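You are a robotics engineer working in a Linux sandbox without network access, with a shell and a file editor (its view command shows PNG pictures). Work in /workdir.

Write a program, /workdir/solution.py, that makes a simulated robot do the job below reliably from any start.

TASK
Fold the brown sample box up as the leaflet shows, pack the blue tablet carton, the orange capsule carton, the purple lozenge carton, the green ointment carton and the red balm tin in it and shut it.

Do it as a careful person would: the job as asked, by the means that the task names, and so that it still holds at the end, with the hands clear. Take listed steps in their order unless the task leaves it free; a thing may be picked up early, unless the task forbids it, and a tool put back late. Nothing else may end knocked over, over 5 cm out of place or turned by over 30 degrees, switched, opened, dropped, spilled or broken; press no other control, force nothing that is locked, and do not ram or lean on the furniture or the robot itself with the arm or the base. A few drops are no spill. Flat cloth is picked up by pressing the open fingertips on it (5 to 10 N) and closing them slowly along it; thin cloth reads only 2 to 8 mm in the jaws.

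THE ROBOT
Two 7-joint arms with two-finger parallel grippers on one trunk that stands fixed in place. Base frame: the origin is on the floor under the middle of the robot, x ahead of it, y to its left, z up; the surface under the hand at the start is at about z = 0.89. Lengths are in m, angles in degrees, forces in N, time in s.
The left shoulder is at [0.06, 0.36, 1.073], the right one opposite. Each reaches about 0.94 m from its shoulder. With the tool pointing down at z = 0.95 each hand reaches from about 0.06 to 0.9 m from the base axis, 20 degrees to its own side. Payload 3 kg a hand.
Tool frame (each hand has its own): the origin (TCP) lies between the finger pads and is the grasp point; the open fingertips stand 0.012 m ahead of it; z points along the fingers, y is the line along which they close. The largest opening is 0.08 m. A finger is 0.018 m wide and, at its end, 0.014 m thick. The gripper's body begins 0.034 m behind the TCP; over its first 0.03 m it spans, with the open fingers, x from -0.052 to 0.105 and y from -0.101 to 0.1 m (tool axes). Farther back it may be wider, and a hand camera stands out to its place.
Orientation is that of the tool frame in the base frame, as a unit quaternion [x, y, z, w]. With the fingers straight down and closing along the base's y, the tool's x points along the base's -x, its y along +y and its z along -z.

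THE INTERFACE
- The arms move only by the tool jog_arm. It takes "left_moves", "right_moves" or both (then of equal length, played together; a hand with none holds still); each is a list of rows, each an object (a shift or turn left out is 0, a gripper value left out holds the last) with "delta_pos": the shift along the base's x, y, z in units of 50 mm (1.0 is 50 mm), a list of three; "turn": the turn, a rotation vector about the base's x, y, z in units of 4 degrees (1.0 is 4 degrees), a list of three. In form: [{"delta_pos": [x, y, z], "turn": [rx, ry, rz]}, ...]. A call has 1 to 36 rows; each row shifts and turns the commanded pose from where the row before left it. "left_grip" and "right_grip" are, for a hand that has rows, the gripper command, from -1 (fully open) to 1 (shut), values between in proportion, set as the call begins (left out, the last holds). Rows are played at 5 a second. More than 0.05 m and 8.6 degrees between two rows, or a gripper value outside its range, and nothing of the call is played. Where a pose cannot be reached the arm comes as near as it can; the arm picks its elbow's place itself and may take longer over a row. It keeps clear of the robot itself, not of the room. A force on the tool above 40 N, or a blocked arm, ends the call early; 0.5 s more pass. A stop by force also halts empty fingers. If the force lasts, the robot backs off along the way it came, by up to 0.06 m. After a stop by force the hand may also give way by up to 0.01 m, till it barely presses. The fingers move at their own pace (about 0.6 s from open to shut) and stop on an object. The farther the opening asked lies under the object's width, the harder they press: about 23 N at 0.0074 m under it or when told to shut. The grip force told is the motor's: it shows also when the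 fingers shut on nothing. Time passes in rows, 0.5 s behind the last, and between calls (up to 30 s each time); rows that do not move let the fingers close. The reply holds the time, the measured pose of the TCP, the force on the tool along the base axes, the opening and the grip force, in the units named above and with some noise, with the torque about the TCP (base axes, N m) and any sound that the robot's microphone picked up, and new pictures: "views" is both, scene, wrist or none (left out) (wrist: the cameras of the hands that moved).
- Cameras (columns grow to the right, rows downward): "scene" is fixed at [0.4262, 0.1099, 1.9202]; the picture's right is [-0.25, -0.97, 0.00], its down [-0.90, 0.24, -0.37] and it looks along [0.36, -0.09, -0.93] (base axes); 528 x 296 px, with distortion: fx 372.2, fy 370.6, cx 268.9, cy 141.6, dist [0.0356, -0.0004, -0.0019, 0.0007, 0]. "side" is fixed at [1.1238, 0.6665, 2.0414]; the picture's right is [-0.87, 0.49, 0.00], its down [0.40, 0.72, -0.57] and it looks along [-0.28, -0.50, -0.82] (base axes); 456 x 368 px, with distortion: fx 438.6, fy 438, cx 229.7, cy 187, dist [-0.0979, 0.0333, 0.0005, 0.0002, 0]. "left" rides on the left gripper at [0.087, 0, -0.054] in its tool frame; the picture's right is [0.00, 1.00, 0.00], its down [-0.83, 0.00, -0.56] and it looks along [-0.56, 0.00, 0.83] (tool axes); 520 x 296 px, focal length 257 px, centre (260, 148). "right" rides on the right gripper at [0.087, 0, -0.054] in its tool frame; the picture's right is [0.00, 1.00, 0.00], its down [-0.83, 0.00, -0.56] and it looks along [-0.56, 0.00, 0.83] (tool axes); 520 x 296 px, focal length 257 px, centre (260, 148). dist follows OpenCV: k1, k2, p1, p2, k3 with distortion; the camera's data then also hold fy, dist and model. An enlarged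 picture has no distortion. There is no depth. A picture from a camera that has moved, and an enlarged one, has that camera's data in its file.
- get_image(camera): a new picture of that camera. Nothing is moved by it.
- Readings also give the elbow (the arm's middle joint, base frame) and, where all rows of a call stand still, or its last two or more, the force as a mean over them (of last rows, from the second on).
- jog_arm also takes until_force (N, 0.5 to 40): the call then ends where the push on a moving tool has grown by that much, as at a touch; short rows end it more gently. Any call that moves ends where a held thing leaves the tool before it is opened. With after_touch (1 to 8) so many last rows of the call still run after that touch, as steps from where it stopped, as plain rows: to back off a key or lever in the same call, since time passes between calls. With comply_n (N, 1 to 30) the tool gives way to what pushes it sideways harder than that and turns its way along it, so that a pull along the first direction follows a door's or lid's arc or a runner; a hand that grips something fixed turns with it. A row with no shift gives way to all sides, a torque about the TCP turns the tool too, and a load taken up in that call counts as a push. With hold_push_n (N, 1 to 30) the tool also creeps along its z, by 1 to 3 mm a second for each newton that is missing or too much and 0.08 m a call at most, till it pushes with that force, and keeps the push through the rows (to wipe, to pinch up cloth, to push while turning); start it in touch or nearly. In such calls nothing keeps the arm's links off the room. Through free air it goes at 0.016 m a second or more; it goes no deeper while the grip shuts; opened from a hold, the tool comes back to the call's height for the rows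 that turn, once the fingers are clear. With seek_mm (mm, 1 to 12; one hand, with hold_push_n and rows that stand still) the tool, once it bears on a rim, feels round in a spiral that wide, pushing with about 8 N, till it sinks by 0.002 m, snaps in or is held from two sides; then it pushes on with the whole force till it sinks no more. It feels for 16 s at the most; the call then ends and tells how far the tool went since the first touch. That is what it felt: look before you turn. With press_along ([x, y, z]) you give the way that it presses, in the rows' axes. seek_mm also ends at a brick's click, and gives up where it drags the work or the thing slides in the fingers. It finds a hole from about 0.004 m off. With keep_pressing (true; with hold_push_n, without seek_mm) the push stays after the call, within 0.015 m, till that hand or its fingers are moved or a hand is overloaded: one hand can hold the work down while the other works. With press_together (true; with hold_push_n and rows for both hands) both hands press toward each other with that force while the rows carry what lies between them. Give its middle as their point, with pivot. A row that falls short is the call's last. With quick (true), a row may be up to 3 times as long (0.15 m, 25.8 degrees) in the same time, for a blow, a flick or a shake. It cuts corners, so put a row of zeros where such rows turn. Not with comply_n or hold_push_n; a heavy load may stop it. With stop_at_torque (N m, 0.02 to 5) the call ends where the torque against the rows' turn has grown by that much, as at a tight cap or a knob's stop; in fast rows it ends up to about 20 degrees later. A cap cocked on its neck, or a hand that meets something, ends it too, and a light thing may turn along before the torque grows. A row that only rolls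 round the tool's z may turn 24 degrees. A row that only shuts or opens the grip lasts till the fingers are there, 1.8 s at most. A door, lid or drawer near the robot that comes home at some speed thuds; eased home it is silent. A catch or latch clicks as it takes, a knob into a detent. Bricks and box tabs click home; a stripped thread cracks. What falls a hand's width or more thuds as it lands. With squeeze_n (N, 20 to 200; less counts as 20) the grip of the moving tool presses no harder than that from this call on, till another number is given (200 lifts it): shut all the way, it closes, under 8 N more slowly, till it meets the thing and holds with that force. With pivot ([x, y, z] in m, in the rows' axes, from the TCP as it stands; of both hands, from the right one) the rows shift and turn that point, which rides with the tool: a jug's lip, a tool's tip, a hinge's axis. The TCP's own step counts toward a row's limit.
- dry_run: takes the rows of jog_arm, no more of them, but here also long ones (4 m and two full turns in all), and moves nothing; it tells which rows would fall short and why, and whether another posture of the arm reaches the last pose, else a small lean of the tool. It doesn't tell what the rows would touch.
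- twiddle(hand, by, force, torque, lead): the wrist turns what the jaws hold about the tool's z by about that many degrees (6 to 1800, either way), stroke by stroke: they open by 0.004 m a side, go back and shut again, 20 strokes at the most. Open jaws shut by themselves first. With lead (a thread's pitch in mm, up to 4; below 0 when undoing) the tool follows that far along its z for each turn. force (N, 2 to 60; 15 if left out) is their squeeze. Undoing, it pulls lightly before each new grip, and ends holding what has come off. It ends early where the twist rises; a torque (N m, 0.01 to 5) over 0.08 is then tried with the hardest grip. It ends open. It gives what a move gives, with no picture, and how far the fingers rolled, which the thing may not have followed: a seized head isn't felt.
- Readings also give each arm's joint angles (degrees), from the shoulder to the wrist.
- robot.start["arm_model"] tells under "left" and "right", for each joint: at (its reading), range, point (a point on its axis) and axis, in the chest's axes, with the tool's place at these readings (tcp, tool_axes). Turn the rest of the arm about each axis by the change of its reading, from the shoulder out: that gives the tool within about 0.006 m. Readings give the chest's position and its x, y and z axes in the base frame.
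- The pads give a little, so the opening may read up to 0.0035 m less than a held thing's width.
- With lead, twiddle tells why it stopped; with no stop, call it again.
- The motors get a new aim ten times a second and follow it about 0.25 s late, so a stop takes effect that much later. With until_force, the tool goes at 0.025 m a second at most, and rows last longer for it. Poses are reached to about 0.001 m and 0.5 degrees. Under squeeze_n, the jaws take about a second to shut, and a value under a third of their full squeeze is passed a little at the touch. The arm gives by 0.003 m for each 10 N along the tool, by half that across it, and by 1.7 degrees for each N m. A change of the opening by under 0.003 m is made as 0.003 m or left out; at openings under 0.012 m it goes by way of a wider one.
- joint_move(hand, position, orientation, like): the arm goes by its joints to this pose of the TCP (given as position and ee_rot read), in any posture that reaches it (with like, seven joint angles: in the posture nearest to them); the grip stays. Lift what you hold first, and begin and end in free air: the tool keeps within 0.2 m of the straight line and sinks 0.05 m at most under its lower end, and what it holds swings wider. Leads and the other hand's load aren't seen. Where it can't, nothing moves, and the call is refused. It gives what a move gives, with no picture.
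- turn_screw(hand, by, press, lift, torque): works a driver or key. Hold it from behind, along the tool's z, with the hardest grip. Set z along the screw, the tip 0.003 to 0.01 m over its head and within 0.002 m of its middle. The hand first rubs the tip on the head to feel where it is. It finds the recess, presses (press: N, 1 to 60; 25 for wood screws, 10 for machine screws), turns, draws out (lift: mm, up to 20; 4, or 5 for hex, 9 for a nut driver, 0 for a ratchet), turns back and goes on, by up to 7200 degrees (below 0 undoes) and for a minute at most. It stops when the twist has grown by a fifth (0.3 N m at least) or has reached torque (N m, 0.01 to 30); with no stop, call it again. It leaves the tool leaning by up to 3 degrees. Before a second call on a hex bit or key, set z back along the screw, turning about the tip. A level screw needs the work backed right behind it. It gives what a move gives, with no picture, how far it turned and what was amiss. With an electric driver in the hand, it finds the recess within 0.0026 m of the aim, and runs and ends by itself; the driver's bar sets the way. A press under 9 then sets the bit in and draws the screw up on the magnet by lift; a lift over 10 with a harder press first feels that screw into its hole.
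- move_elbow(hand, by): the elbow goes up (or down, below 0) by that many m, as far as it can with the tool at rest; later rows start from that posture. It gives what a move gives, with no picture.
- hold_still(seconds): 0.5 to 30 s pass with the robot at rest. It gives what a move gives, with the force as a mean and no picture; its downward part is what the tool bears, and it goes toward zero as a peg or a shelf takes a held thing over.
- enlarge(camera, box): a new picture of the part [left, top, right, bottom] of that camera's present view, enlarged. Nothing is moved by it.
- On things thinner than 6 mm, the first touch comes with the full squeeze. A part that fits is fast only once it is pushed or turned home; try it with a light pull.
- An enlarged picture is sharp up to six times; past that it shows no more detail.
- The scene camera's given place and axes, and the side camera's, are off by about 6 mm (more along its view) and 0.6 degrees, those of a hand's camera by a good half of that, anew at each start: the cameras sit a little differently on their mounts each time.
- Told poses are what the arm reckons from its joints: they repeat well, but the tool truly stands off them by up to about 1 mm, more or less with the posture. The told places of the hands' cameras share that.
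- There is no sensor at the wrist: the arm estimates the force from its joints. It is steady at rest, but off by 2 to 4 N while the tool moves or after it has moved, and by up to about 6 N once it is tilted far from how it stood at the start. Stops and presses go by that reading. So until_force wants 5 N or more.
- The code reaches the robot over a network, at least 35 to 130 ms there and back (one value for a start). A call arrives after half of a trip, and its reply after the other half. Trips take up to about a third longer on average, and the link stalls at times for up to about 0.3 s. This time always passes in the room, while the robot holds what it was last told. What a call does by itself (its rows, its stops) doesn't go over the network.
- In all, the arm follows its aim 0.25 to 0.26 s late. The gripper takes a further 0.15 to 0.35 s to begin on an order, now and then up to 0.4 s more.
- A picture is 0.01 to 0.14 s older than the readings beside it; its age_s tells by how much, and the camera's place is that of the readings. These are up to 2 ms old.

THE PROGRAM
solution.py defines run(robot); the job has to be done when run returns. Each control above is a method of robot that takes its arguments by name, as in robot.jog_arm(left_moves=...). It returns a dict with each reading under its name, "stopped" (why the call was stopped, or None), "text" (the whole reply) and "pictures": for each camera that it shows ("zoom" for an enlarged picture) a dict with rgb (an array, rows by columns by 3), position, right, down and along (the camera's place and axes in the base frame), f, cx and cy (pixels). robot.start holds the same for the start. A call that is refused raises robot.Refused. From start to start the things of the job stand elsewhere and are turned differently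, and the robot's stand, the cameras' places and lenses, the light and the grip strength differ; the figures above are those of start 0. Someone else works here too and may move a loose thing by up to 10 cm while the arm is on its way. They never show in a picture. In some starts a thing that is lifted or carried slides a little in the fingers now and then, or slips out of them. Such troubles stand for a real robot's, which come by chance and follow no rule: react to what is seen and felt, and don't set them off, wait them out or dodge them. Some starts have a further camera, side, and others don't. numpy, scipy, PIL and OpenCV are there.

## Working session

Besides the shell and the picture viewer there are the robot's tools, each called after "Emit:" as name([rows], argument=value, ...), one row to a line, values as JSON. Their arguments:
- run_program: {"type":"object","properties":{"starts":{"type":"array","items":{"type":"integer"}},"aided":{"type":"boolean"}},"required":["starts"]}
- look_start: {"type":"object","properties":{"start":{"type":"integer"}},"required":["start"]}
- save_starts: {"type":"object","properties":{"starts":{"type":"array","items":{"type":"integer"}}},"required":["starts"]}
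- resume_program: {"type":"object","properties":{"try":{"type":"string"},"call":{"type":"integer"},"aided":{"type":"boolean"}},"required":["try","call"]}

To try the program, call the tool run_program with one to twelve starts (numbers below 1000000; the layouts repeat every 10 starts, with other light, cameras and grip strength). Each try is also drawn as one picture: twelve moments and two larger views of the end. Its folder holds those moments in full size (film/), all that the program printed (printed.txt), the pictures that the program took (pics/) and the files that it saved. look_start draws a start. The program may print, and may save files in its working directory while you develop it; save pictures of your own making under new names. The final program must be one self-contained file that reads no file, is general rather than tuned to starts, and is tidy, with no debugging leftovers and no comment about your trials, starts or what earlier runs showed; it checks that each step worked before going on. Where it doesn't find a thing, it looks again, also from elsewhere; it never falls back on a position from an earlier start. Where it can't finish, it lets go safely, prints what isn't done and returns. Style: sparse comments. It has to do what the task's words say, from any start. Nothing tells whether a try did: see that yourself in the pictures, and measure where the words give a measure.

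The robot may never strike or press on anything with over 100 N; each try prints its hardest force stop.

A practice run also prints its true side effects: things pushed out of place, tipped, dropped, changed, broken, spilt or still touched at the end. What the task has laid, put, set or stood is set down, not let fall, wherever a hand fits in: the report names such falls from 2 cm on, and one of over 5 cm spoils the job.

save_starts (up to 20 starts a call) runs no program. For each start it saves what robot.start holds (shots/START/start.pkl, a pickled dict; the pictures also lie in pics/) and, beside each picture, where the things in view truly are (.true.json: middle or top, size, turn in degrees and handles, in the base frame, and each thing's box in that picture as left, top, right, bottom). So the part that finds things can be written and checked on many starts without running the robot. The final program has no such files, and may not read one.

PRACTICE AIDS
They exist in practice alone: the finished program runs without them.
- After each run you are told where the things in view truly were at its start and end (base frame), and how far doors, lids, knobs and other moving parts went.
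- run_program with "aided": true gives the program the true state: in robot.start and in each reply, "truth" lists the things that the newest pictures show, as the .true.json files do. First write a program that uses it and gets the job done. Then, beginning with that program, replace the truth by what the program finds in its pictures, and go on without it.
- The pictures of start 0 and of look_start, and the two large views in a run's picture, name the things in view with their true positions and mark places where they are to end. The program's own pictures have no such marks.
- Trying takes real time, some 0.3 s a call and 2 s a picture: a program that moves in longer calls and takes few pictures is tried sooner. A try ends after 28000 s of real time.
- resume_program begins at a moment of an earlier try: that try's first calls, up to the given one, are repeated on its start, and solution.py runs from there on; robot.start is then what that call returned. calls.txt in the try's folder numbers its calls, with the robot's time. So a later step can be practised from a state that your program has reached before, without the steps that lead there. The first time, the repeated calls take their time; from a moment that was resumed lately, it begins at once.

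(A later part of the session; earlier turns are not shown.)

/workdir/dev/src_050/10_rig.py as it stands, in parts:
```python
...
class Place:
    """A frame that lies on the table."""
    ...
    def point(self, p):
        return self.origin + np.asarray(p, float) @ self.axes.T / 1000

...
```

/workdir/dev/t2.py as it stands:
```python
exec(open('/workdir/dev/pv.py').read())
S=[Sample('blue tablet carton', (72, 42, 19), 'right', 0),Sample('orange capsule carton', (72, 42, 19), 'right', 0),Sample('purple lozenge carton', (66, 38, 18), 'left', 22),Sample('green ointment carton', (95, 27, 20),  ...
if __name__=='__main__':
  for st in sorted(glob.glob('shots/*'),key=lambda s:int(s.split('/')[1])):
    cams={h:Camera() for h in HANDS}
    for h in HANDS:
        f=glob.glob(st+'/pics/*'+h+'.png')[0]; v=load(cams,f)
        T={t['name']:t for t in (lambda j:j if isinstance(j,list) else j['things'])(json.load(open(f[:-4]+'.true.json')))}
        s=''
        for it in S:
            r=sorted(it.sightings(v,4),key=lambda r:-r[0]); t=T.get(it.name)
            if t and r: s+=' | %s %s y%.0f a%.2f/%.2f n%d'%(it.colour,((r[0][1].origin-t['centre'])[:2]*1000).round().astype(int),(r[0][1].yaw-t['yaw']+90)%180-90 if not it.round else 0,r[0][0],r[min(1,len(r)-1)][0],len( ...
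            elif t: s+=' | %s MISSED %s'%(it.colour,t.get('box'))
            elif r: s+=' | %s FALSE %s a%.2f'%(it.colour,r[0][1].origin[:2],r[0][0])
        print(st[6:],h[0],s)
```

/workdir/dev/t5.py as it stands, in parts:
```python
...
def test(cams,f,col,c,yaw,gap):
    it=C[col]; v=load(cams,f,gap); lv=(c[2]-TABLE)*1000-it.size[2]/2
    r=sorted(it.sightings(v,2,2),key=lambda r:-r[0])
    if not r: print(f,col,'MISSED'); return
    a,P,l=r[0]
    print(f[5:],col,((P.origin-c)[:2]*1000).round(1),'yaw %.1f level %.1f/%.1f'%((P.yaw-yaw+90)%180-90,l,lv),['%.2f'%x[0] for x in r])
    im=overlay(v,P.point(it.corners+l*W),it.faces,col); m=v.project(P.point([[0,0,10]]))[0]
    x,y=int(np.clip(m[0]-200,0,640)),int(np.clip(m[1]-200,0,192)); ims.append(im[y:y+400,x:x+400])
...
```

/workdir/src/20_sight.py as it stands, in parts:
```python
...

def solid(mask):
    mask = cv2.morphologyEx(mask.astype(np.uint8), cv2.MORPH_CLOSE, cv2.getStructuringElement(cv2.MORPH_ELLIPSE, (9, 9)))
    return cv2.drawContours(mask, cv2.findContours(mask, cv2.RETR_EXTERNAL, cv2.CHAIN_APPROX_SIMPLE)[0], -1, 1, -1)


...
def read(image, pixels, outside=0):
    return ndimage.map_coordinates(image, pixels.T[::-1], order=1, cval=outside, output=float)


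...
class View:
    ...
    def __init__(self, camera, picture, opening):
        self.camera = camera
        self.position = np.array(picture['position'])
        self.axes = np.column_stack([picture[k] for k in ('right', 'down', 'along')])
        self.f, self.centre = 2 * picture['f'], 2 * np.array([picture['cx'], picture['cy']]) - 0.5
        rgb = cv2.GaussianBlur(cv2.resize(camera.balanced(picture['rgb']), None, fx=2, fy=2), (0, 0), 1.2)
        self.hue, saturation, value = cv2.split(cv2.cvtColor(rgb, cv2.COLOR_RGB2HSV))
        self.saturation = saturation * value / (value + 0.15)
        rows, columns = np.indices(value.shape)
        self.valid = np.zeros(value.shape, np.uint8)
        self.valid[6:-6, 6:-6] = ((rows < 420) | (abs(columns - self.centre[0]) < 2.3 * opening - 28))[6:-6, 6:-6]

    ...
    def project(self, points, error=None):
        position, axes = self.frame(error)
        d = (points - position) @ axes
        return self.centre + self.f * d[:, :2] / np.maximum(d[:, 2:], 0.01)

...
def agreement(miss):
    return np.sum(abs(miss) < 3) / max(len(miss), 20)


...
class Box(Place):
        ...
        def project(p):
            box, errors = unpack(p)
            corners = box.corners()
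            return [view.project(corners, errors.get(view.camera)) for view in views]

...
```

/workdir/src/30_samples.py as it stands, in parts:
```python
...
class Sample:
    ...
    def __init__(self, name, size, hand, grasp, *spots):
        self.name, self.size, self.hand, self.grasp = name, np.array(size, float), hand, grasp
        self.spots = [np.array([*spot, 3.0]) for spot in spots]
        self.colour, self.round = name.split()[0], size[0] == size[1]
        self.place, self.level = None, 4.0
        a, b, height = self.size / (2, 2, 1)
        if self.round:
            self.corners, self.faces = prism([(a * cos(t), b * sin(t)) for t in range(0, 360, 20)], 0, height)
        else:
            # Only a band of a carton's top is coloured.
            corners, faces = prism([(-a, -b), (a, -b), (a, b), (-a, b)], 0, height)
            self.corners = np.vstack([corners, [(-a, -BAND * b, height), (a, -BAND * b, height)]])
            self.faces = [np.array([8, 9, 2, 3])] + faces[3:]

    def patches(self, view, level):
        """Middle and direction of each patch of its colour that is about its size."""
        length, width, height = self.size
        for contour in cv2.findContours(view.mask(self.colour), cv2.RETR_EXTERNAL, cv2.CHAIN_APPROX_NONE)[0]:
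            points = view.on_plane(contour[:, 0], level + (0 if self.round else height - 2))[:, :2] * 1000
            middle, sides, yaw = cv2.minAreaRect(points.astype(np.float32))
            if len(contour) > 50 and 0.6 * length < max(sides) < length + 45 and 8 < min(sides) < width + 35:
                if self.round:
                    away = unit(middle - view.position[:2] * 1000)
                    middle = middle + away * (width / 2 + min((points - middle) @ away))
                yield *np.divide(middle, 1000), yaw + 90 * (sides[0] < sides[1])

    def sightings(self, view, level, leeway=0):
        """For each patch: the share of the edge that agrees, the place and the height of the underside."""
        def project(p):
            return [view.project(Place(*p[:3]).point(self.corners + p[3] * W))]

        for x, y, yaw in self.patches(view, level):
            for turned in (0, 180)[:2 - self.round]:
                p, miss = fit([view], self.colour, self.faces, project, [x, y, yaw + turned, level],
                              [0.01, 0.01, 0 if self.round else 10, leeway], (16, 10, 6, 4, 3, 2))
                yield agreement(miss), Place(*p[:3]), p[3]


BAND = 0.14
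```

View /workdir/view/s.png

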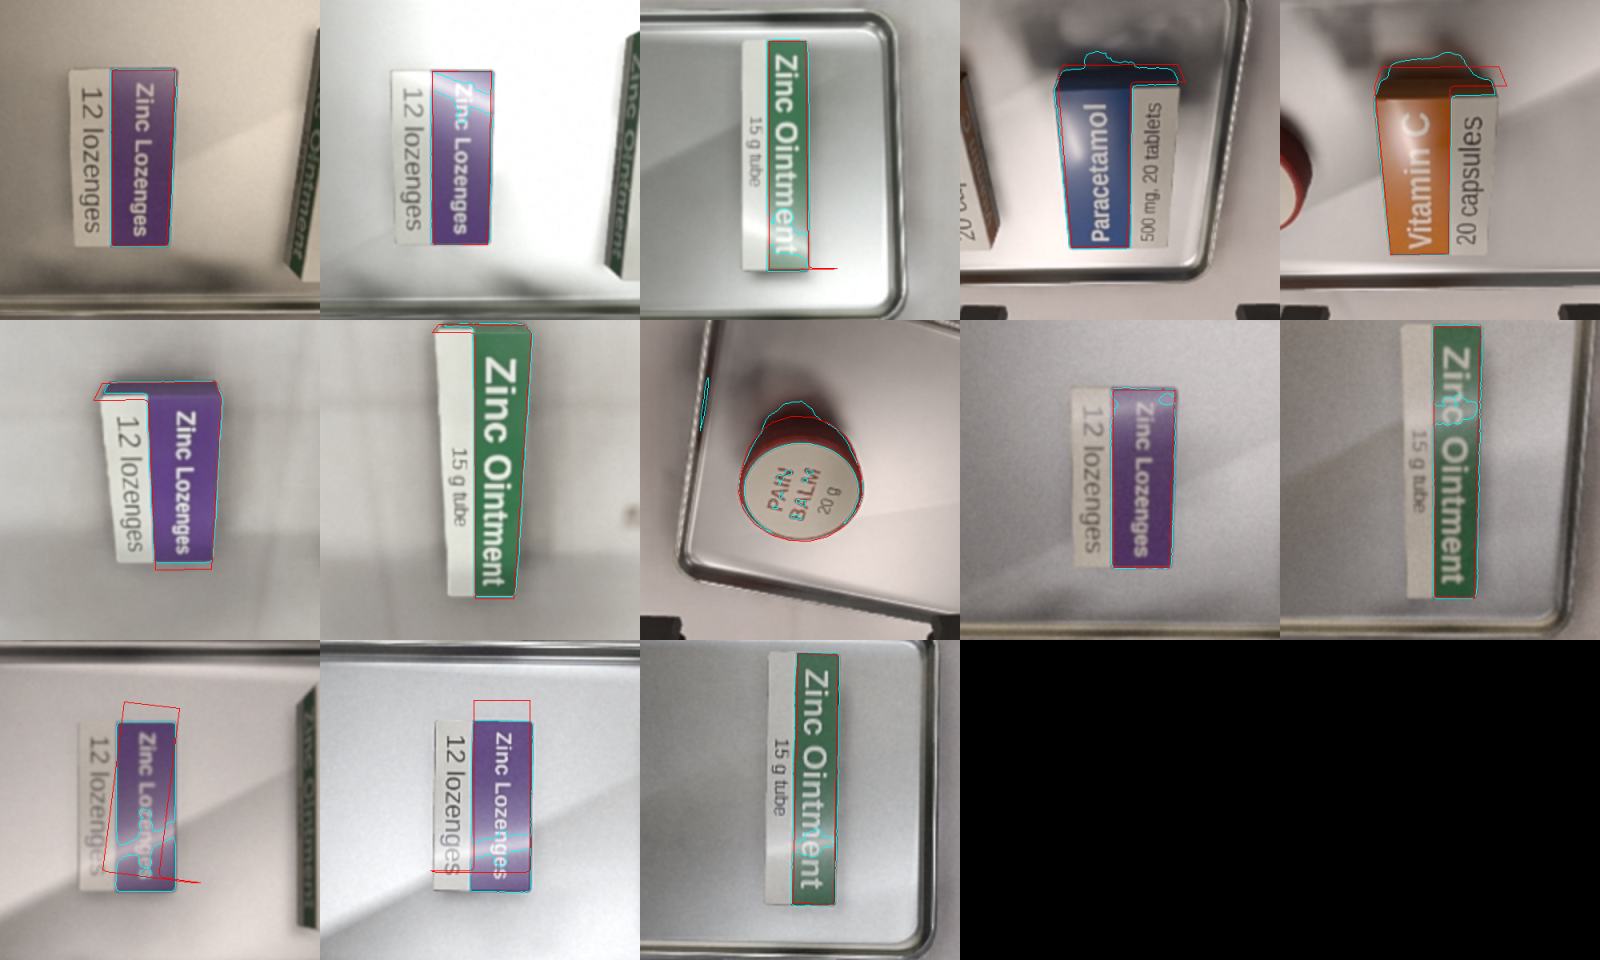

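```bash
cd /workdir && python3 - <<'E'
s=open('src/20_sight.py').read()
s=s.replace("""def solid(mask):
    mask = cv2.morphologyEx(mask.astype(np.uint8), cv2.MORPH_CLOSE, cv2.getStructuringElement(cv2.MORPH_ELLIPSE, (9, 9)))
    return cv2.drawContours(mask, cv2.findContours(mask, cv2.RETR_EXTERNAL, cv2.CHAIN_APPROX_SIMPLE)[0], -1, 1, -1)
""","""def contours(mask, gap):
    mask = cv2.morphologyEx(mask.astype(np.uint8), cv2.MORPH_CLOSE, cv2.getStructuringElement(cv2.MORPH_ELLIPSE, (gap, gap)))
    return cv2.findContours(mask, cv2.RETR_EXTERNAL, cv2.CHAIN_APPROX_NONE)[0]


def solid(mask):
    return cv2.drawContours(np.zeros(mask.shape, np.uint8), contours(mask, 9), -1, 1, -1)
""")
s=s.replace("self.hue, saturation, value = cv2.split","self.hue, saturation, self.value = cv2.split").replace("saturation * value / (value + 0.15)","saturation * self.value / (self.value + 0.15)")
s=s.replace("np.indices(value.shape)","np.indices(self.hue.shape)").replace("np.zeros(value.shape, np.uint8)","np.zeros(self.hue.shape, np.uint8)")
open('src/20_sight.py','w').write(s)
s=open('src/30_samples.py').read()
s=s.replace("-BAND * b","-0.2 * b").replace("\n\nBAND = 0.14\n","")
s=s.replace("cv2.findContours(view.mask(self.colour), cv2.RETR_EXTERNAL, cv2.CHAIN_APPROX_NONE)[0]","contours(view.mask(self.colour), 31)")
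s=s.replace("""    def sightings(""",'''    def lettering(self, view, place, level):
        """How plainly dark print shows where the white stripe should be."""
        length, width, height = self.size
        line = [(u, v * width, level + height) for v in (-0.34, -0.3, -0.26) for u in np.linspace(-0.2, 0.2, 40) * length]
        pixels = view.project(place.point(line))
        value = read(view.value * (view.saturation < 0.12), pixels).reshape(3, -1)
        return np.mean(ndimage.grey_closing(value, (1, 13)) - value) / view.value.mean() * np.mean(value > 0) ** 2

    def sightings(''')
s=s.replace("yield agreement(miss), Place(*p[:3]), p[3]","yield agreement(miss), Place(*p[:3]), p[3], self.lettering(view, Place(*p[:3]), p[3])")
open('src/30_samples.py','w').write(s)
s=open('dev/t5.py').read()
s=s.replace("a,P,l=r[0]","a,P,l,_=r[0]").replace("['%.2f'%x[0] for x in r]","['%.2f L%.3f e%.0f'%(x[0],x[3],np.linalg.norm((x[1].origin-c)[:2])*1000) for x in r]")
open('dev/t5.py','w').write(s)
E
python3 dev/t5.py
```

```text
041_start31/pics/008_left.png purple [  2.3 -13.3] yaw -0.2 level 0.7/4.0 ['1.00 L0.008 e13', '1.00 L0.177 e2']
041_start31/pics/023_left.png green [ 2.  -8.5] yaw -0.3 level 2.1/4.0 ['0.94 L0.008 e9', '0.94 L0.069 e2']
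041_start33/pics/008_left.png purple [  6.8 -12.2] yaw -0.3 level 1.3/4.0 ['0.93 L0.003 e14', '0.93 L0.147 e2']
041_start33/pics/023_left.png green [2.4 2.6] yaw -0.4 level 1.5/4.0 ['0.81 L0.094 e4', '0.80 L0.002 e10']
050_start33/pics/426_right.png blue [-3. -0.] yaw -0.3 level 2.5/3.5 ['0.83 L0.100 e3', '0.29 L0.036 e10']
050_start33/pics/450_right.png orange [-3.  -2.5] yaw -0.1 level 3.9/3.5 ['0.68 L0.169 e4', '0.13 L0.000 e8', '0.00 L0.000 e228', '0.00 L0.001 e228']
050_start33/pics/475_left.png purple [0.8 0.2] yaw 0.1 level -2.0/0.0 ['0.90 L0.155 e1', '0.26 L0.000 e2']
050_start33/pics/503_left.png green [ 3.6 -9.9] yaw -0.7 level 0.6/0.0 ['0.93 L0.003 e10', '0.93 L0.109 e1']
050_start33/pics/528_right.png red [-1.5  1. ] yaw 24.0 level 0.5/3.5 ['0.67 L0.087 e2']
041_start36/pics/008_left.png purple [-1.5 -0.8] yaw 0.6 level 1.0/4.0 ['0.96 L0.118 e2', '0.96 L0.013 e16']
041_start36/pics/023_left.png green [-1.6 -0.9] yaw 0.5 level 2.0/4.0 ['0.97 L0.089 e2', '0.97 L0.008 e12']
041_start37/pics/008_left.png purple [1.4 1.2] yaw -0.3 level 2.2/4.0 ['0.96 L0.092 e2', '0.96 L0.009 e14']
041_start37/pics/023_left.png green [1.6 1. ] yaw -0.4 level 2.2/4.0 ['0.95 L0.066 e2', '0.94 L0.010 e9']
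041_start38/pics/008_left.png purple [1.1 1.4] yaw -0.8 level 2.6/4.0 ['0.96 L0.189 e2', '0.96 L0.011 e14']
041_start38/pics/023_left.png green [1.2 1.1] yaw -0.8 level 3.5/4.0 ['0.98 L0.136 e2', '0.98 L0.007 e10']
```

```bash
cd /workdir && grep -h "^   !" runs/0[3-5]*/printed.txt | sed 's/[0-9][0-9.]*/N/g' | sort | uniq -c | sort -rn | head -40; grep -h "out of reach" runs/0[3-5]*/printed.txt | head -12; cat dev/mock.py
```

```text
     46    ! jog_arm stops so far: N, the hardest at N N
     16    ! jog_arm stopped in row N (left hand): the force on the tool changed by as much as was asked; the commanded pose now lies on the row's line, as far along as the tool got
      8    ! jog_arm left hand out of reach, approached as far as the arm can: row N (row N: the arm would meet the other arm; short by N m and N degrees)
      7    ! jog_arm right hand out of reach, approached as far as the arm can: row N (row N: the arm is stretched; short by N m and N degrees)
      5    ! jog_arm stopped in row N (left hand): the force on the tool passed its limit at N N (the readings are from after the stop); the commanded pose is now the measured one
      4    ! jog_arm the right forearm leant on something, up to N N
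      3    ! jog_arm stopped in row N (right hand): the force on the tool changed by as much as was asked; the commanded pose now lies on the row's line, as far along as the tool got
      3    ! jog_arm heard: click, click
      2    ! hold_still stops so far: N, the hardest at N N
      1    ! move_elbow right hand out of reach, approached as far as the arm can: row N
      1    ! move_elbow left hand out of reach, approached as far as the arm can: row N
      1    ! jog_arm stopped in row N (right hand): the held thing left the tool; the commanded pose is now the measured one
      1    ! jog_arm stopped in row N (right hand): the force on the tool passed its limit at N N (the readings are from after the stop); the commanded pose is now the measured one
      1    ! jog_arm left hand out of reach, approached as far as the arm can: row N (row N: the arm is stretched; short by N m and N degrees)
      1    ! hold_still stopped (right hand): the force on the tool passed its limit at N N (the readings are from after the stop); the commanded pose is now the measured one
   ! jog_arm left hand out of reach, approached as far as the arm can: row 1 (row 1: the arm would meet the other arm; short by 0.006 m and 5.0 degrees)
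left hand out of reach, approached as far as the arm can: row 1 (row 1: the arm would meet the other arm; short by 0.006 m and 5.0 degrees)
   ! jog_arm left hand out of reach, approached as far as the arm can: row 1 (row 1: the arm would meet the other arm; short by 0.004 m and 0.0 degrees)
   ! jog_arm left hand out of reach, approached as far as the arm can: row 1 (row 1: the arm would meet the other arm; short by 0.028 m and 0.0 degrees)
   ! jog_arm right hand out of reach, approached as far as the arm can: row 29 (row 29: the arm is stretched; short by 0.016 m and 0.0 degrees)
   ! jog_arm right hand out of reach, approached as far as the arm can: row 1 (row 1: the arm is stretched; short by 0.003 m and 0.0 degrees)
   ! jog_arm right hand out of reach, approached as far as the arm can: row 1 (row 1: the arm is stretched; short by 0.04 m and 0.0 degrees)
   ! jog_arm right hand out of reach, approached as far as the arm can: row 1 (row 1: the arm is stretched; short by 0.025 m and 0.0 degrees)
   ! jog_arm left hand out of reach, approached as far as the arm can: row 13 (row 13: the arm is stretched; short by 0.017 m and 1.0 degrees)
   ! jog_arm left hand out of reach, approached as far as the arm can: row 10 (row 10: the arm would meet the other arm; short by 0.005 m and 0.0 degrees)
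   ! jog_arm left hand out of reach, approached as far as the arm can: row 2 (row 2: the arm would meet the other arm; short by 0.012 m and 0.0 degrees)
   ! jog_arm left hand out of reach, approached as far as the arm can: row 2 (row 2: the arm would meet the other arm; short by 0.039 m and 0.0 degrees)
"""kinematic mock: prints waypoints in the box frame"""
import sys,pickle,numpy as np
from scipy.spatial.transform import Rotation as Rot
class Refused(Exception): pass
class Mock:
    Refused=Refused
    def __init__(s):
        s.start=pickle.load(open('/workdir/shots/0/start.pkl','rb')); s.st={k:v for k,v in s.start.items() if k not in('pictures','arm_model')}
        s.st.update(text='',stopped=None); s.trace=[]
    def jog_arm(s,**k):
        n=0
        for h in('left','right'):
            rows=k.get(h+'_moves') or []; n=max(n,len(rows)); assert len(rows)<=36
            if h+'_grip' in k: s.st[h+'_opening']=(1-k[h+'_grip'])*0.04
            for r in rows:
                d=np.array(r['delta_pos'])*.05; t=np.array(r['turn'])*4
                assert np.linalg.norm(d)<=.05 and np.linalg.norm(t)<=8.6
                s.st[h+'_position']=(np.array(s.st[h+'_position'])+d).tolist()
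                s.st[h+'_ee_rot']=(Rot.from_rotvec(t,degrees=True)*Rot.from_quat(s.st[h+'_ee_rot'])).as_quat().tolist()
                s.trace.append((h,np.array(s.st[h+'_position']),Rot.from_quat(s.st[h+'_ee_rot']).as_matrix(),s.st[h+'_opening']))
        s.st['clock']+=n*.2+.6
        return dict(s.st)
    def hold_still(s,seconds): s.st['clock']+=seconds; return dict(s.st)
    def move_elbow(s,**k): return dict(s.st)
    def get_image(s,camera): return dict(s.st)
```

```bash
cd /workdir && cut -c1-260 runs/050_start33/printed.txt | grep -v "^before\|^elbow\|^look\|^packed\|^raised"; cut -c1-250 runs/043_start33/printed.txt; cut -c1-250 runs/047_start33/printed.txt | head -40
```

```text
BOX [ 0.6154 -0.0878] -2.7 tilt 0 Ns=89.3 Fs=89.1 front=89.4 top=89.2 inner=89.9 flap=51.9 Nw=92.0 Fw=91.1
  pitched t=675 | L [-45 305  10] e[0 0 0] F[ 0 -1  0] o0.0 g0 | R [-45 -74  26] e[0 0 0] F[-2  1  2] o9.4 g33 | Ns=89.3 Fs=89.1 NBe=84.6 front=89.5 top=88.8 inner=91.8 back=-1.1 flap=51.9 Nw=92.0 
  under t=677 | L [-44 254  10] e[1 0 0] F[0 0 0] o0.0 g0 | R [-45 -74  25] e[0 0 0] F[-2  1  3] o9.4 g32 | Ns=89.3 Fs=89.1 NBe=84.6 front=89.5 top=88.8 inner=91.8 flap=51.9 Nw=92.0 Fw=91.0 
  down t=680 | L [-45 256  30] e[0 0 0] F[ 0  0 -2] o0.0 g0 | R [-45 -71  24] e[1 0 5] F[ 0 -2 13] o9.4 g32 | Ns=89.3 Fs=89.1 NBe=84.5 front=89.9 top=88.8 inner=91.8 lid=5.8 flap=51.8 Nw=92.0 Fw=91.0 
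  up t=686 | L [-45  60 163] e[0 0 0] F[ 0  0 -1] o0.0 g0 | R [-45 -70  25] e[1 0 6] F[-2 -1 12] o9.4 g32 | Ns=89.3 NBe=88.8 front=90.1 top=89.1 inner=91.5 back=80.3 lid=22.8 flap=51.6 Nw=92.0 Fw=91.0 
BOX [0.6207 0.041 ] -0.0 tilt 0 Ns=89.3 Fs=89.2 NBe=85.3 FBe=85.0 back=39.6 lid=9.2 flap=51.6 Nw=92.0 Fw=91.0
ITEM blue tablet carton [0.614, -0.298, 0.903] -106.0 0 [  -6.5 -339.    13. ]
ITEM blue tablet carton [0.614, -0.298, 0.903] -106.0 0 [  -6.5 -339.    13. ]
  at blue tablet carton lean 0 hit 0 t=724 | R [  -7 -339   14] e[0 0 0] F[-1  0  2] o57.8 g0 | L [ 10 183 223] e[0 0 0] F[ 1 -1 -1] o79.7 g0 |  
  lift t=726 | R [  -7 -340   39] e[ 0 -1  0] F[-1  0  0] o40.6 g24 | L [ 10 183 223] e[0 0 0] F[ 1 -1 -1] o79.7 g0 | NBe=85.3 FBe=85.0 front=89.4 top=88.2 back=39.6 lid=9.2 flap=51.6 Nw=92.0 Fw=91.0 
  over t=732 | R [-37  23  69] e[-1  1  0] F[-2  0  3] o40.6 g24 | L [ 10 183 223] e[0 0 0] F[1 0 0] o79.7 g0 | Ns=89.3 NBe=85.3 FBe=85.0 front=89.4 top=88.2 inner=90.9 back=39.6 lid=9.2 flap=51.6 Nw=92.0 
  low hit 0 t=735 | R [-43  30  18] e[-1  1  1] F[-2 -1  2] o40.6 g25 | L [ 10 183 223] e[0 0 0] F[1 0 0] o79.7 g0 |  
  down t=736 | R [-43  29  13] e[0 0 0] F[-2  2  3] o40.6 g24 | L [ 10 183 223] e[0 0 0] F[1 0 0] o79.7 g0 |  
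  pushed hit 0 t=745 | R [-25  29   9] e[-1  0  0] F[-2 -1  2] o0.0 g22 | L [ 10 183 223] e[0 0 0] F[1 0 0] o79.7 g0 |  
ITEM blue tablet carton [0.557, 0.072, 0.902] -90.0 0 [-63.8  30.9  12. ]
BOX [0.6206 0.0411] -0.2 tilt 0 Fs=89.2 FFe=89.6 front=89.4 top=88.2 inner=90.9 lid=9.2 flap=51.6 Nw=92.0 Fw=91.0
ITEM orange capsule carton [0.686, -0.318, 0.903] -106.0 0 [  66.8 -358.9   13. ]
ITEM orange capsule carton [0.686, -0.318, 0.903] -106.0 0 [  66.8 -358.9   13. ]
  at orange capsule carton lean 0 hit 0 t=764 | R [  67 -358   13] e[ 0  1 -1] F[-1 -1  3] o57.8 g0 | L [ -1 312 223] e[0 0 0] F[-1 -1  0] o79.7 g0 |  
  lift t=767 | R [  67 -358   39] e[0 1 0] F[-2  1  2] o40.6 g24 | L [  0 312 223] e[0 0 0] F[-1 -1  0] o79.7 g0 | FFe=89.6 front=89.4 top=88.2 inner=90.9 lid=9.2 flap=51.6 Nw=92.0 Fw=91.0 
  over t=773 | R [37 22 68] e[ 1  0 -1] F[-1  0  0] o40.6 g24 | L [ -1 312 223] e[0 0 0] F[ 0 -1  0] o79.7 g0 | Fs=89.2 FFe=89.6 NBe=85.3 FBe=85.0 front=89.4 top=88.2 inner=90.9 back=39.6 Fw=91.0 
  low hit 0 t=776 | R [43 30 17] e[1 1 0] F[-1  0  0] o40.6 g24 | L [ -1 312 223] e[0 0 0] F[-1 -1 -1] o79.7 g0 |  
  down t=778 | R [43 29 12] e[0 0 0] F[0 1 1] o40.6 g24 | L [ -1 312 223] e[0 0 0] F[-1 -1 -1] o79.7 g0 |  
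  pushed hit 0 t=786 | R [24 29  9] e[0 0 0] F[-1 -1  1] o0.0 g22 | L [ -1 312 223] e[0 0 0] F[-1 -1  0] o79.7 g0 |  
ITEM orange capsule carton [0.683, 0.069, 0.902] -90.0 0 [62.3 28.1 12. ]
BOX [0.6205 0.041 ] 0.0 tilt 0 FFe=89.6 front=89.4 top=88.2 inner=90.9 lid=9.2 flap=51.6 Nw=92.0 Fw=91.0
ITEM purple lozenge carton [0.741, 0.519, 0.899] -180.0 0 [120.5 478.    9. ]
ITEM purple lozenge carton [0.741, 0.519, 0.899] -180.0 0 [120.5 478.    9. ]
  at purple lozenge carton lean 0 hit 0 t=811 | L [ 98 479   5] e[-1  1 -1] F[0 0 0] o55.6 g0 | R [   0 -187  223] e[0 0 0] F[-3  1  5] o80.0 g0 |  
  lift t=813 | L [ 98 478  30] e[-1  0 -1] F[-1 -1 -1] o37.4 g26 | R [   0 -187  223] e[0 0 0] F[-3  2  5] o80.0 g0 | Ns=89.3 Fs=89.2 front=89.4 top=88.2 inner=90.9 lid=9.2 flap=51.6 Fw=91.0 
  over t=826 | L [  7 -20  64] e[ 1  1 -1] F[-1 -2 -2] o37.4 g25 | R [   0 -187  223] e[0 0 0] F[-2  2  5] o80.0 g0 | Ns=89.3 Fs=89.2 NFe=89.6 FFe=89.6 FBe=85.0 front=89.4 top=88.2 inner=90.9 back=39.5 
  low hit 0 t=830 | L [ 20 -20  13] e[0 1 0] F[ 0  0 -1] o37.4 g25 | R [   0 -187  223] e[0 0 0] F[-2  2  5] o80.0 g0 |  
  down t=832 | L [ 20 -20   8] e[0 0 0] F[ 1  0 -1] o37.4 g26 | R [   0 -187  223] e[0 0 0] F[-2  2  5] o80.0 g0 |  
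  pushed hit 0 t=840 | L [ 20 -15   9] e[0 0 0] F[ 0  0 -1] o0.0 g25 | R [   0 -187  223] e[0 0 0] F[-1  2  4] o80.0 g0 |  
ITEM purple lozenge carton [0.641, 0.073, 0.902] -90.0 0 [20.5 32.  12. ]
BOX [0.6205 0.041 ] 0.0 tilt 0 FFe=89.6 front=89.4 top=88.2 inner=90.9 lid=9.2 flap=51.6 Nw=91.9 Fw=91.0
ITEM green ointment carton [0.74, 0.43, 0.9] -179.0 0 [119.5 389.   10. ]
ITEM green ointment carton [0.74, 0.43, 0.9] -179.0 0 [119.5 389.   10. ]
  at green ointment carton lean 0 hit 0 t=865 | L [ 90 388   5] e[ 0  0 -1] F[ 0 -1 -2] o43.0 g0 | R [   0 -188  224] e[0 0 0] F[-3  0  4] o80.0 g0 |  
  lift t=867 | L [ 90 388  30] e[ 0  0 -1] F[ 0  0 -2] o26.1 g23 | R [   0 -188  224] e[0 0 0] F[-3  0  4] o80.0 g0 | Fs=89.1 front=89.4 top=88.2 inner=90.9 lid=9.2 flap=51.6 Fw=91.0 
  over t=879 | L [-19 -21  64] e[ 1  1 -1] F[ 0 -1 -1] o26.1 g23 | R [   0 -188  224] e[0 0 0] F[-1  1  3] o80.0 g0 | Ns=89.3 Fs=89.1 NFe=89.6 NBe=85.3 FBe=85.0 front=89.4 top=88.2 inner=90.9 back=39.5 
  low hit 0 t=882 | L [-20 -22  12] e[ 2  0 -1] F[ 0  0 -1] o26.1 g23 | R [   0 -188  224] e[0 0 0] F[-1  1  3] o80.0 g0 |  
  down t=884 | L [-20 -22   8] e[0 0 0] F[-1 -1 -1] o26.1 g23 | R [   0 -188  224] e[0 0 0] F[-1  1  3] o80.0 g0 |  
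ITEM green ointment carton [0.6, 0.048, 0.903] -90.0 0 [-20.5   7.   13. ]
BOX [0.6205 0.041 ] 0.0 tilt 0 NFe=89.6 FFe=89.6 front=89.4 top=88.2 inner=90.9 lid=9.2 flap=51.6 Nw=91.9 Fw=91.0
ITEM red balm tin [0.758, -0.338, 0.903] -106.0 0 [ 137.5 -379.    13. ]
ITEM red balm tin [0.758, -0.338, 0.903] -106.0 0 [ 137.5 -379.    13. ]
  at red balm tin lean 0 hit 0 t=907 | R [ 137 -379   14] e[0 0 0] F[-1  1  3] o63.1 g0 | L [  0 312 223] e[0 0 0] F[ 0 -1 -1] o80.0 g0 |  
  lift t=910 | R [ 138 -379   39] e[0 0 0] F[-1 -1  1] o45.5 g25 | L [  0 312 223] e[0 0 0] F[ 0 -1 -1] o80.0 g0 | FFe=89.6 FBe=85.0 back=39.5 lid=9.2 flap=51.6 Nw=91.9 Fw=91.0 
  over t=915 | R [ 37 -37  69] e[-1 -1  0] F[-1  1  1] o45.5 g26 | L [  1 312 224] e[0 0 1] F[ 0  0 -1] o80.0 g0 | Ns=89.3 Fs=89.1 FFe=89.6 FBe=85.0 front=89.4 top=88.2 inner=90.9 back=39.5 flap=51.6 
  low hit 0 t=918 | R [ 37 -32  17] e[-1 -1  0] F[-1 -1  0] o45.5 g25 | L [  1 312 224] e[0 0 1] F[ 0  0 -1] o80.0 g0 |  
  down t=920 | R [ 37 -32  13] e[0 0 0] F[-1 -1  1] o45.5 g26 | L [  1 312 224] e[0 0 0] F[ 0  0 -1] o80.0 g0 |  
ITEM red balm tin [0.658, 0.008, 0.902] -105.0 0 [ 37.5 -33.   12. ]
BOX [0.6206 0.0411] -0.2 tilt 0 Fs=89.1 FFe=89.6 front=89.4 top=88.2 inner=90.9 lid=9.2 flap=51.6 Nw=91.9 Fw=91.0
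BOX [0.6206 0.0409] -0.2 tilt 0 Ns=89.3 front=89.4 top=88.2 inner=90.9 lid=9.2 flap=51.6 Nw=91.9 Fw=91.0
  150 t=956 | R [  0 -67  58] e[1 0 9] F[-1  1 22] o49.5 g0 | L [ 1 48 68] e[1 0 1] F[-1  1  0] o71.8 g0 | NBe=90.0 FBe=90.1 front=89.4 top=88.3 inner=90.8 back=90.5 lid=59.0 flap=51.6 Fw=91.0 
[0.4072 0.1224 1.    ]
  158 t=961 | R [   0 -105   97] e[0 0 0] F[-3  2  3] o49.5 g0 | L [ 1 43 61] e[ 1 -1  1] F[-1  0  1] o72.2 g0 | NBe=90.0 FBe=90.0 front=89.4 top=88.3 inner=90.8 back=90.5 lid=66.1 flap=51.6 Fw=91.0 
[-0.5853 -1.8813  1.    ]
  flap 53 t=963 | R [  0 -88  87] e[ 0 -1  0] F[-2  0  5] o49.7 g0 | L [ 1 44 61] e[1 0 2] F[-2  1  2] o72.0 g0 | NBe=89.6 FBe=89.6 front=89.4 top=88.3 inner=90.8 back=90.0 lid=66.1 flap=56.5 Fw=91.0 
[-0.5853 -1.8813  1.    ]
  flap 55 t=964 | R [  0 -83  84] e[ 0 -1  0] F[-1  0  4] o49.5 g0 | L [ 1 44 61] e[1 1 2] F[-2  2  2] o71.9 g0 | NBe=89.6 FBe=89.6 front=89.4 top=88.3 inner=90.8 back=89.9 lid=65.7 flap=65.2 Fw=91.0 
[ 0.4147 -1.8776  1.    ]
  flap 65 t=966 | R [  0 -78  77] e[ 0  0 -1] F[-1 -1  4] o49.5 g0 | L [ 1 44 60] e[1 0 1] F[0 2 1] o71.9 g0 | NBe=89.6 FBe=89.6 front=89.4 top=88.3 inner=90.8 back=89.9 lid=66.3 flap=75.6 Fw=91.0 
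[ 0.4147 -1.8776  1.    ]
  flap 75 t=967 | R [  0 -74  72] e[ 0 -1 -1] F[-3 -1  5] o49.7 g0 | L [ 1 43 60] e[1 0 1] F[-1  1  0] o71.9 g0 | NBe=89.5 FBe=89.5 front=89.4 top=88.3 inner=90.8 back=89.4 lid=67.6 flap=83.5 Fw=91.0 
[-0.5853 -1.8813  1.    ]
  flap 85 t=968 | R [  0 -69  70] e[ 0 -1  1] F[-2 -3  6] o49.5 g0 | L [ 1 44 60] e[1 1 1] F[-1  2 -1] o72.3 g1 | NBe=89.3 FBe=89.3 front=89.4 top=88.3 inner=90.8 back=86.7 lid=71.0 flap=89.4 Fw=91.0 
[ 0.4147 -1.8776  1.    ]
  flap 95 t=970 | R [  1 -65  67] e[ 1 -2  1] F[-2 -4  5] o49.5 g0 | L [ 1 44 60] e[1 1 1] F[-1  3  0] o72.4 g2 | NBe=89.3 FBe=89.3 front=89.4 top=88.3 inner=90.8 back=86.4 lid=71.2 flap=98.8 Fw=91.0 
[ 0.4147 -1.8776  1.    ]
  flap 105 t=971 | R [  1 -60  65] e[ 1 -2  0] F[-2 -3  4] o49.5 g0 | L [ 1 45 60] e[1 1 1] F[-1  3  0] o72.4 g2 | NBe=89.3 FBe=89.3 front=89.4 top=88.3 inner=90.8 back=86.3 lid=71.1 flap=108.7 Fw=91.0 
[ 0.4147 -1.8776  1.    ]
  flap 110 t=972 | R [  0 -58  64] e[ 0 -2 -1] F[-2 -3  4] o49.5 g0 | L [ 1 45 60] e[1 1 1] F[-1  3  0] o72.4 g1 | NBe=89.3 FBe=89.3 front=89.4 top=88.3 inner=90.8 back=86.4 lid=71.0 flap=113.8 Fw=91.0 
[ 0.4147 -1.8776  1.    ]
  down t=973 | R [  0 -59  58] e[ 0 -1  0] F[-2  0  4] o49.5 g0 | L [ 2 44 55] e[2 1 4] F[-3  3  5] o72.7 g2 | NBe=89.3 FBe=89.3 front=89.4 top=88.3 inner=90.8 back=86.1 lid=75.2 flap=113.9 Fw=91.0 
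[ 0.4147 -1.8776  1.    ]
  push 167 t=974 | R [  1 -60  58] e[ 1 -2 -1] F[-2 -2  4] o49.5 g0 | L [ 2 44 53] e[2 1 4] F[-1  3  7] o72.5 g2 | NBe=89.2 FBe=89.2 front=89.4 top=88.3 inner=90.8 back=85.7 lid=78.4 flap=114.3 Fw=90.8 
[ 0.4147 -1.8776  1.    ]
  push 170 t=975 | R [  1 -60  57] e[ 1 -3 -1] F[-2 -3  3] o49.5 g0 | L [ 2 43 52] e[2 1 5] F[-1  4  7] o72.4 g1 | NBe=89.3 FBe=89.3 front=89.4 top=88.3 inner=90.8 back=86.0 lid=80.3 flap=117.1 Fw=90.5 
[ 0.4147 -1.8776  1.    ]
  push 173 t=976 | R [  1 -62  57] e[ 1 -4 -1] F[-3 -4  2] o49.5 g0 | L [ 2 43 50] e[2 1 5] F[-3  5  9] o72.2 g1 | NBe=89.3 FBe=89.3 front=89.4 top=88.3 inner=90.8 back=86.2 lid=82.2 flap=119.6 Fw=90.2 
[ 0.4147 -1.8776  1.    ]
  back t=978 | R [  0 -65  58] e[ 0 -2 -1] F[-3  0  3] o49.4 g0 | L [ 2 43 49] e[2 1 5] F[-2  5  8] o72.3 g0 | NBe=89.3 FBe=89.3 front=89.3 top=88.3 inner=90.8 back=86.3 lid=82.6 flap=107.1 Fw=90.2 
[ 0.411  -0.8776  1.    ]
  back t=979 | R [  0 -68  58] e[0 0 0] F[-4  3  7] o49.5 g0 | L [ 2 43 48] e[2 1 3] F[0 2 4] o72.5 g1 | NBe=89.3 FBe=89.3 front=89.4 top=88.3 inner=90.8 back=86.6 lid=84.1 flap=91.7 Fw=90.2 
[ 0.411  -0.8776  1.    ]
  back t=980 | R [  0 -73  58] e[0 0 0] F[-3  2  6] o49.5 g0 | L [ 2 43 47] e[2 0 3] F[-1  2  4] o72.5 g1 | NBe=89.3 FBe=89.3 front=89.4 top=88.3 inner=90.8 back=86.7 lid=84.2 flap=91.8 Fw=90.2 
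[ 0.4147 -1.8776  1.    ]
  shut t=984 | R [   0 -135   71] e[ 0  0 -1] F[-2  3  2] o49.5 g0 | L [ 1 41 40] e[1 0 1] F[0 1 0] o72.0 g0 | NBe=89.4 FBe=89.4 front=89.4 top=88.3 inner=90.8 back=87.8 lid=91.3 flap=88.3 Fw=90.2 
[ 0.4147 -1.8776  1.    ]
  free t=998 | R [   0 -135   71] e[ 0  0 -1] F[-3  3  3] o49.5 g0 | L [  1  58 134] e[ 1 -1  1] F[-1  0 -2] o80.0 g0 | NBe=89.4 FBe=89.4 front=89.4 top=88.3 inner=90.8 back=87.3 lid=92.0 flap=87.5 Fw=90.2 
[ 0.4147 -1.8776  1.    ]
shut t=997.5 [([19.2, 10.8, 2.0, 112.0, 19.3, 52.1, 10.0], [0.192, 0.3109, 1.368]), ([10.3, 19.5, 1.2, 118.1, 78.0, 61.9, 48.0], [0.2399, -0.3252, 1.343])]
BOX [0.6208 0.0392] -0.2 tilt 0 Ns=89.2 Fs=89.1 front=89.4 top=88.3 inner=90.8 back=87.3 lid=92.0 flap=87.5 Nw=91.0 Fw=90.2
  shut t=359 | R [ 48 -71  10] e[0 0 3] F[-4  0  7] o9.1 g30 | L [-97  20  25] e[0 0 0] F[ 0  0 13] o2.7 g32 | Ns=89.7 Fs=88.4 NFe=89.6 FFe=89.6 NBe=84.8 front=89.9 top=71.8 inner=108.4 
   ! jog_arm heard: click, click
  pushed t=362 | R [ 49 -70   6] e[ 1  0 13] F[-9 -6 26] o9.4 g20 | L [-97  20  25] e[-1  0  0] F[ 1 -1 12] o2.7 g32 | Ns=89.6 Fs=88.8 NFe=89.6 FFe=89.6 NBe=84.8 front=89.7 top=80.8 inner=99.7 heard: click, click
['chest axes', 'chest position', 'clock', 'left_contact_force', 'left_ee_rot', 'left_elbow', 'left_ft_torque', 'left_grip_force', 'left_joint angles', 'left_opening', 'left_position', 'pictures', "right joints allow a turn about the tool's z of", 'ri
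BOX [0.616 0.04 ] 0.0 tilt 0 NFe=89.6 FFe=89.6 front=89.5 top=80.6 inner=98.4
  seat t=386 | R [ -1 -63  50] e[ 1  2 16] F[-5 -1 30] o69.9 g0 | L [ -6 312 219] e[-1  0  1] F[-1  0 -1] o79.6 g0 | Ns=89.6 Fs=89.3 NFe=89.7 FFe=89.9 NBe=84.7 FBe=84.7 front=90.1 top=90.2 inner=88.9 
BOX [0.6156 0.0399] 0.4 tilt 0 Ns=89.6 NFe=89.6 FFe=89.6 front=89.4 top=90.3 inner=88.8
  pinch t=402 | R [  0 -70  25] e[0 0 0] F[-1 -1  2] o9.4 g32 | L [  3 312 224] e[0 0 0] F[ 0 -2  0] o79.6 g0 |  
BOX [ 0.6256 -0.0793] -0.3 tilt 0 Ns=89.6 Fs=89.2 NBe=84.7 FBe=84.6 front=89.4 top=89.2 inner=89.9
   ! jog_arm stops so far: 1, the hardest at 40 N
   ! jog_arm stopped in row 1 (right hand): the force on the tool passed its limit at 40 N (the readings are from after the stop); the commanded pose is now the measured one
TROUBLE stopped in row 1 (right hand): the force on the tool passed its limit at 40 N (the readings are from after the stop); the commanded pose is now the measured one
....................................................................................................
   ! jog_arm left hand out of reach, approached as far as the arm can: row 1 (row 1: the arm would meet the other arm; short by 0.004 m and 0.0 degrees)
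   ! jog_arm left hand out of reach, approached as far as the arm can: row 1 (row 1: the arm would meet the other arm; short by 0.028 m and 0.0 degrees)
BOX [ 0.6157 -0.0866] -3.4 tilt 0 Ns=89.5 Fs=89.2 NBe=84.6 FBe=84.5 top=89.2 inner=89.9 flap=52.1 Nw=1.5
BOX [ 0.6157 -0.0862] -3.4 tilt 0 FBe=84.5 front=89.4 top=89.2 inner=89.9 flap=52.1 Nw=1.5
  sq t=563 | L [-94 223   1] e[1 0 9] F[-4  2 22] o73.5 g18 | R [ 25 140   7] e[ 1  1 12] F[-2  4 25] o0.0 g25 |  
found [0.6035 0.     0.    ]
  s1 t=564 | L [-94 223   9] e[-1 -1  8] F[-11   4  22] o67.9 g18 | R [ 25 140   7] e[ 1  1 12] F[-2  4 26] o0.0 g26 | Ns=89.4 Fs=89.2 NBe=84.6 FBe=84.5 flap=52.1 Nw=24.5 
  open t=569 | L [-97 223   2] e[ 0  0 -1] F[ 0  0 -1] o80.0 g0 | R [ 25 140   7] e[ 1  1 12] F[-2  4 26] o0.0 g25 |  
  s2 t=571 | L [-83 223  20] e[-2  0 -2] F[-7  2 -3] o80.0 g0 | R [ 25 140   7] e[ 1  1 12] F[-2  4 26] o0.0 g25 | Ns=89.4 Fs=89.1 NBe=84.6 FBe=84.5 flap=52.0 Nw=35.1 
  open t=572 | L [-98 223   3] e[0 0 0] F[ 1  0 -1] o80.0 g0 | R [ 25 140   7] e[ 1  1 12] F[-3  4 26] o0.0 g26 |  
  s2 t=576 | L [-58 223  33] e[-1  0  0] F[-4  0  0] o80.0 g0 | R [ 25 139   7] e[ 2  0 12] F[-2  4 25] o0.0 g25 | Ns=89.4 Fs=89.1 NBe=84.6 FBe=84.5 flap=52.0 Nw=80.4 
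  over t=589 | L [-26 223  17] e[0 0 1] F[-1 -1  3] o80.0 g0 | R [ 25 139   7] e[ 2  0 12] F[-2  4 25] o0.0 g25 |  
  off t=592 | L [-72 223  68] e[0 0 0] F[ 0  0 -2] o80.0 g0 | R [ 25 139   7] e[ 2  0 12] F[-2  3 25] o0.0 g24 |  
BOX [ 0.6146 -0.0873] -3.3 tilt 0 Ns=89.4 Fs=89.1 front=89.4 top=89.2 inner=89.9 flap=52.0 Nw=92.0
  sq t=619 | L [ 95 223   2] e[ 3  0 11] F[ 9  0 17] o73.6 g17 | R [-25 140   7] e[ 1  1 13] F[-5 -1 28] o0.0 g22 |  
found [0.4216 0.     0.    ]
  s1 t=621 | L [ 96 225  10] e[ 6  1 10] F[17 -1 15] o64.7 g8 | R [-26 140   7] e[ 1  1 13] F[-7 -2 28] o0.0 g23 | Ns=89.4 Fs=89.1 NBe=84.6 FBe=84.5 inner=89.9 flap=51.9 Nw=92.0 Fw=21.6 
  open t=626 | L [ 98 224   3] e[0 1 0] F[-1  1 -1] o80.0 g0 | R [-26 140   7] e[ 1  1 13] F[-7 -2 28] o0.0 g23 |  
  s2 t=628 | L [ 83 224  21] e[ 1  1 -1] F[ 4  0 -4] o80.0 g0 | R [-26 140   7] e[ 1  1 13] F[-7 -2 28] o0.0 g23 | Ns=89.4 Fs=89.1 NBe=84.6 FBe=84.5 inner=89.9 flap=51.9 Nw=92.0 Fw=35.7 
  open t=629 | L [ 99 224   3] e[0 1 0] F[-1  1  2] o80.0 g0 | R [-26 140   7] e[ 1  1 13] F[-7 -1 28] o0.0 g23 |  
  s2 t=633 | L [ 59 223  33] e[1 0 0] F[ 4 -1 -1] o80.0 g0 | R [-26 140   7] e[ 1  1 13] F[-6 -1 28] o0.0 g24 | Ns=89.4 Fs=89.1 NBe=84.6 FBe=84.5 inner=89.9 flap=51.9 Nw=92.0 Fw=80.5 
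  over t=646 | L [ 27 223  17] e[0 0 1] F[-1 -1  3] o80.0 g0 | R [-26 140   7] e[ 1  1 13] F[-6 -1 28] o0.0 g23 |  
  off t=649 | L [ 73 224  67] e[0 1 0] F[ 0  0 -1] o80.0 g0 | R [-26 140   7] e[ 1  1 13] F[-6  0 28] o0.0 g22 |  
BOX [ 0.6154 -0.0878] -2.7 tilt 0 Ns=89.3 Fs=89.1 front=89.4 top=89.2 inner=89.9 flap=51.9 Nw=92.0 Fw=91.1
  pitched t=669 | L [  0 305   9] e[0 0 0] F[ 1 -1 -2] o0.0 g0 | R [  0 -74  27] e[0 0 1] F[0 0 2] o9.4 g32 | Ns=89.3 Fs=89.1 NBe=84.6 front=89.5 top=89.0 inner=91.6 flap=51.9 Nw=92.0 Fw=91.0 
  under t=671 | L [  0 254  10] e[0 0 0] F[ 0 -2 -1] o0.0 g0 | R [  0 -74  26] e[ 0 -1  1] F[0 0 3] o9.4 g32 | Ns=89.3 Fs=89.1 NBe=84.6 front=89.5 top=89.0 inner=91.6 flap=51.9 Nw=92.0 Fw=91.0 
  down t=674 | L [  0 256  30] e[0 0 0] F[ 1  0 -1] o0.0 g0 | R [  0 -71  24] e[1 0 5] F[-4  0 11] o9.4 g32 | Ns=89.3 Fs=89.1 NBe=84.6 front=90.1 top=89.1 inner=91.5 lid=6.0 flap=51.8 Nw=92.0 Fw=91.0 
   ! jog_arm the right forearm leant on something, up to 10 N
  up t=680 | L [  1  63 164] e[1 3 1] F[1 5 0] o0.0 g0 | R [  0 -72  24] e[ 1 -2  5] F[-4  0  9] o9.4 g32 | Ns=89.3 Fs=89.2 front=89.5 top=89.2 inner=91.3 back=67.4 lid=38.6 flap=32.1 Nw=92.0 Fw=91.0 
   ! jog_arm the right forearm leant on something, up to 7 N
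BOX [0.6197 0.04  ] -0.0 tilt 0 Ns=89.3 Fs=89.2 NBe=85.3 FBe=85.0 back=27.6 lid=13.7 flap=41.7 Nw=92.0 Fw=91.0
ITEM blue tablet carton [0.614, -0.298, 0.903] -106.0 0 [  -5.5 -338.    13. ]
ITEM blue tablet carton [0.614, -0.298, 0.903] -106.0 0 [  -5.5 -338.    13. ]
  at blue tablet carton lean 0 hit 0 t=713 | R [  -6 -338   13] e[ 0  0 -1] F[-1 -1  3] o57.8 g0 | L [-70 354 219] e[ 0 -1  0] F[ 0 -1 -1] o79.7 g0 |  
  lift t=715 | R [  -6 -338   39] e[0 0 0] F[-1  0  2] o40.7 g25 | L [-70 354 219] e[ 0 -1  0] F[ 0 -1 -1] o79.7 g0 | Ns=89.3 front=89.4 top=88.4 inner=90.7 back=27.6 lid=13.7 flap=41.7 Nw=92.0 Fw=91.0 
  over t=720 | R [-36  22  69] e[0 0 0] F[-2 -1  1] o40.7 g25 | L [-70 354 219] e[ 0 -1  0] F[ 0 -1  0] o79.7 g0 | Ns=89.3 Fs=89.2 NBe=85.2 FBe=84.9 front=89.4 top=88.4 inner=90.7 lid=13.7 flap=41.7 Nw=92.0 
  low hit 1 t=722 | R [-35  22  59] e[0 0 0] F[-2  0  2] o40.7 g24 | L [-70 354 219] e[0 0 0] F[0 0 0] o79.7 g0 |  
  down t=723 | R [-36  22  59] e[0 0 0] F[-1  1  2] o40.7 g25 | L [-70 354 219] e[0 0 0] F[0 0 0] o79.7 g0 |  
  pushed hit 1 t=729 | R [-2 28 20] e[0 0 0] F[0 0 4] o0.0 g22 | L [-70 354 219] e[0 0 0] F[ 0 -1  0] o79.7 g0 |  
ITEM blue tablet carton [0.584, 0.059, 0.899] -100.0 0 [-35.8  19.    9. ]
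```

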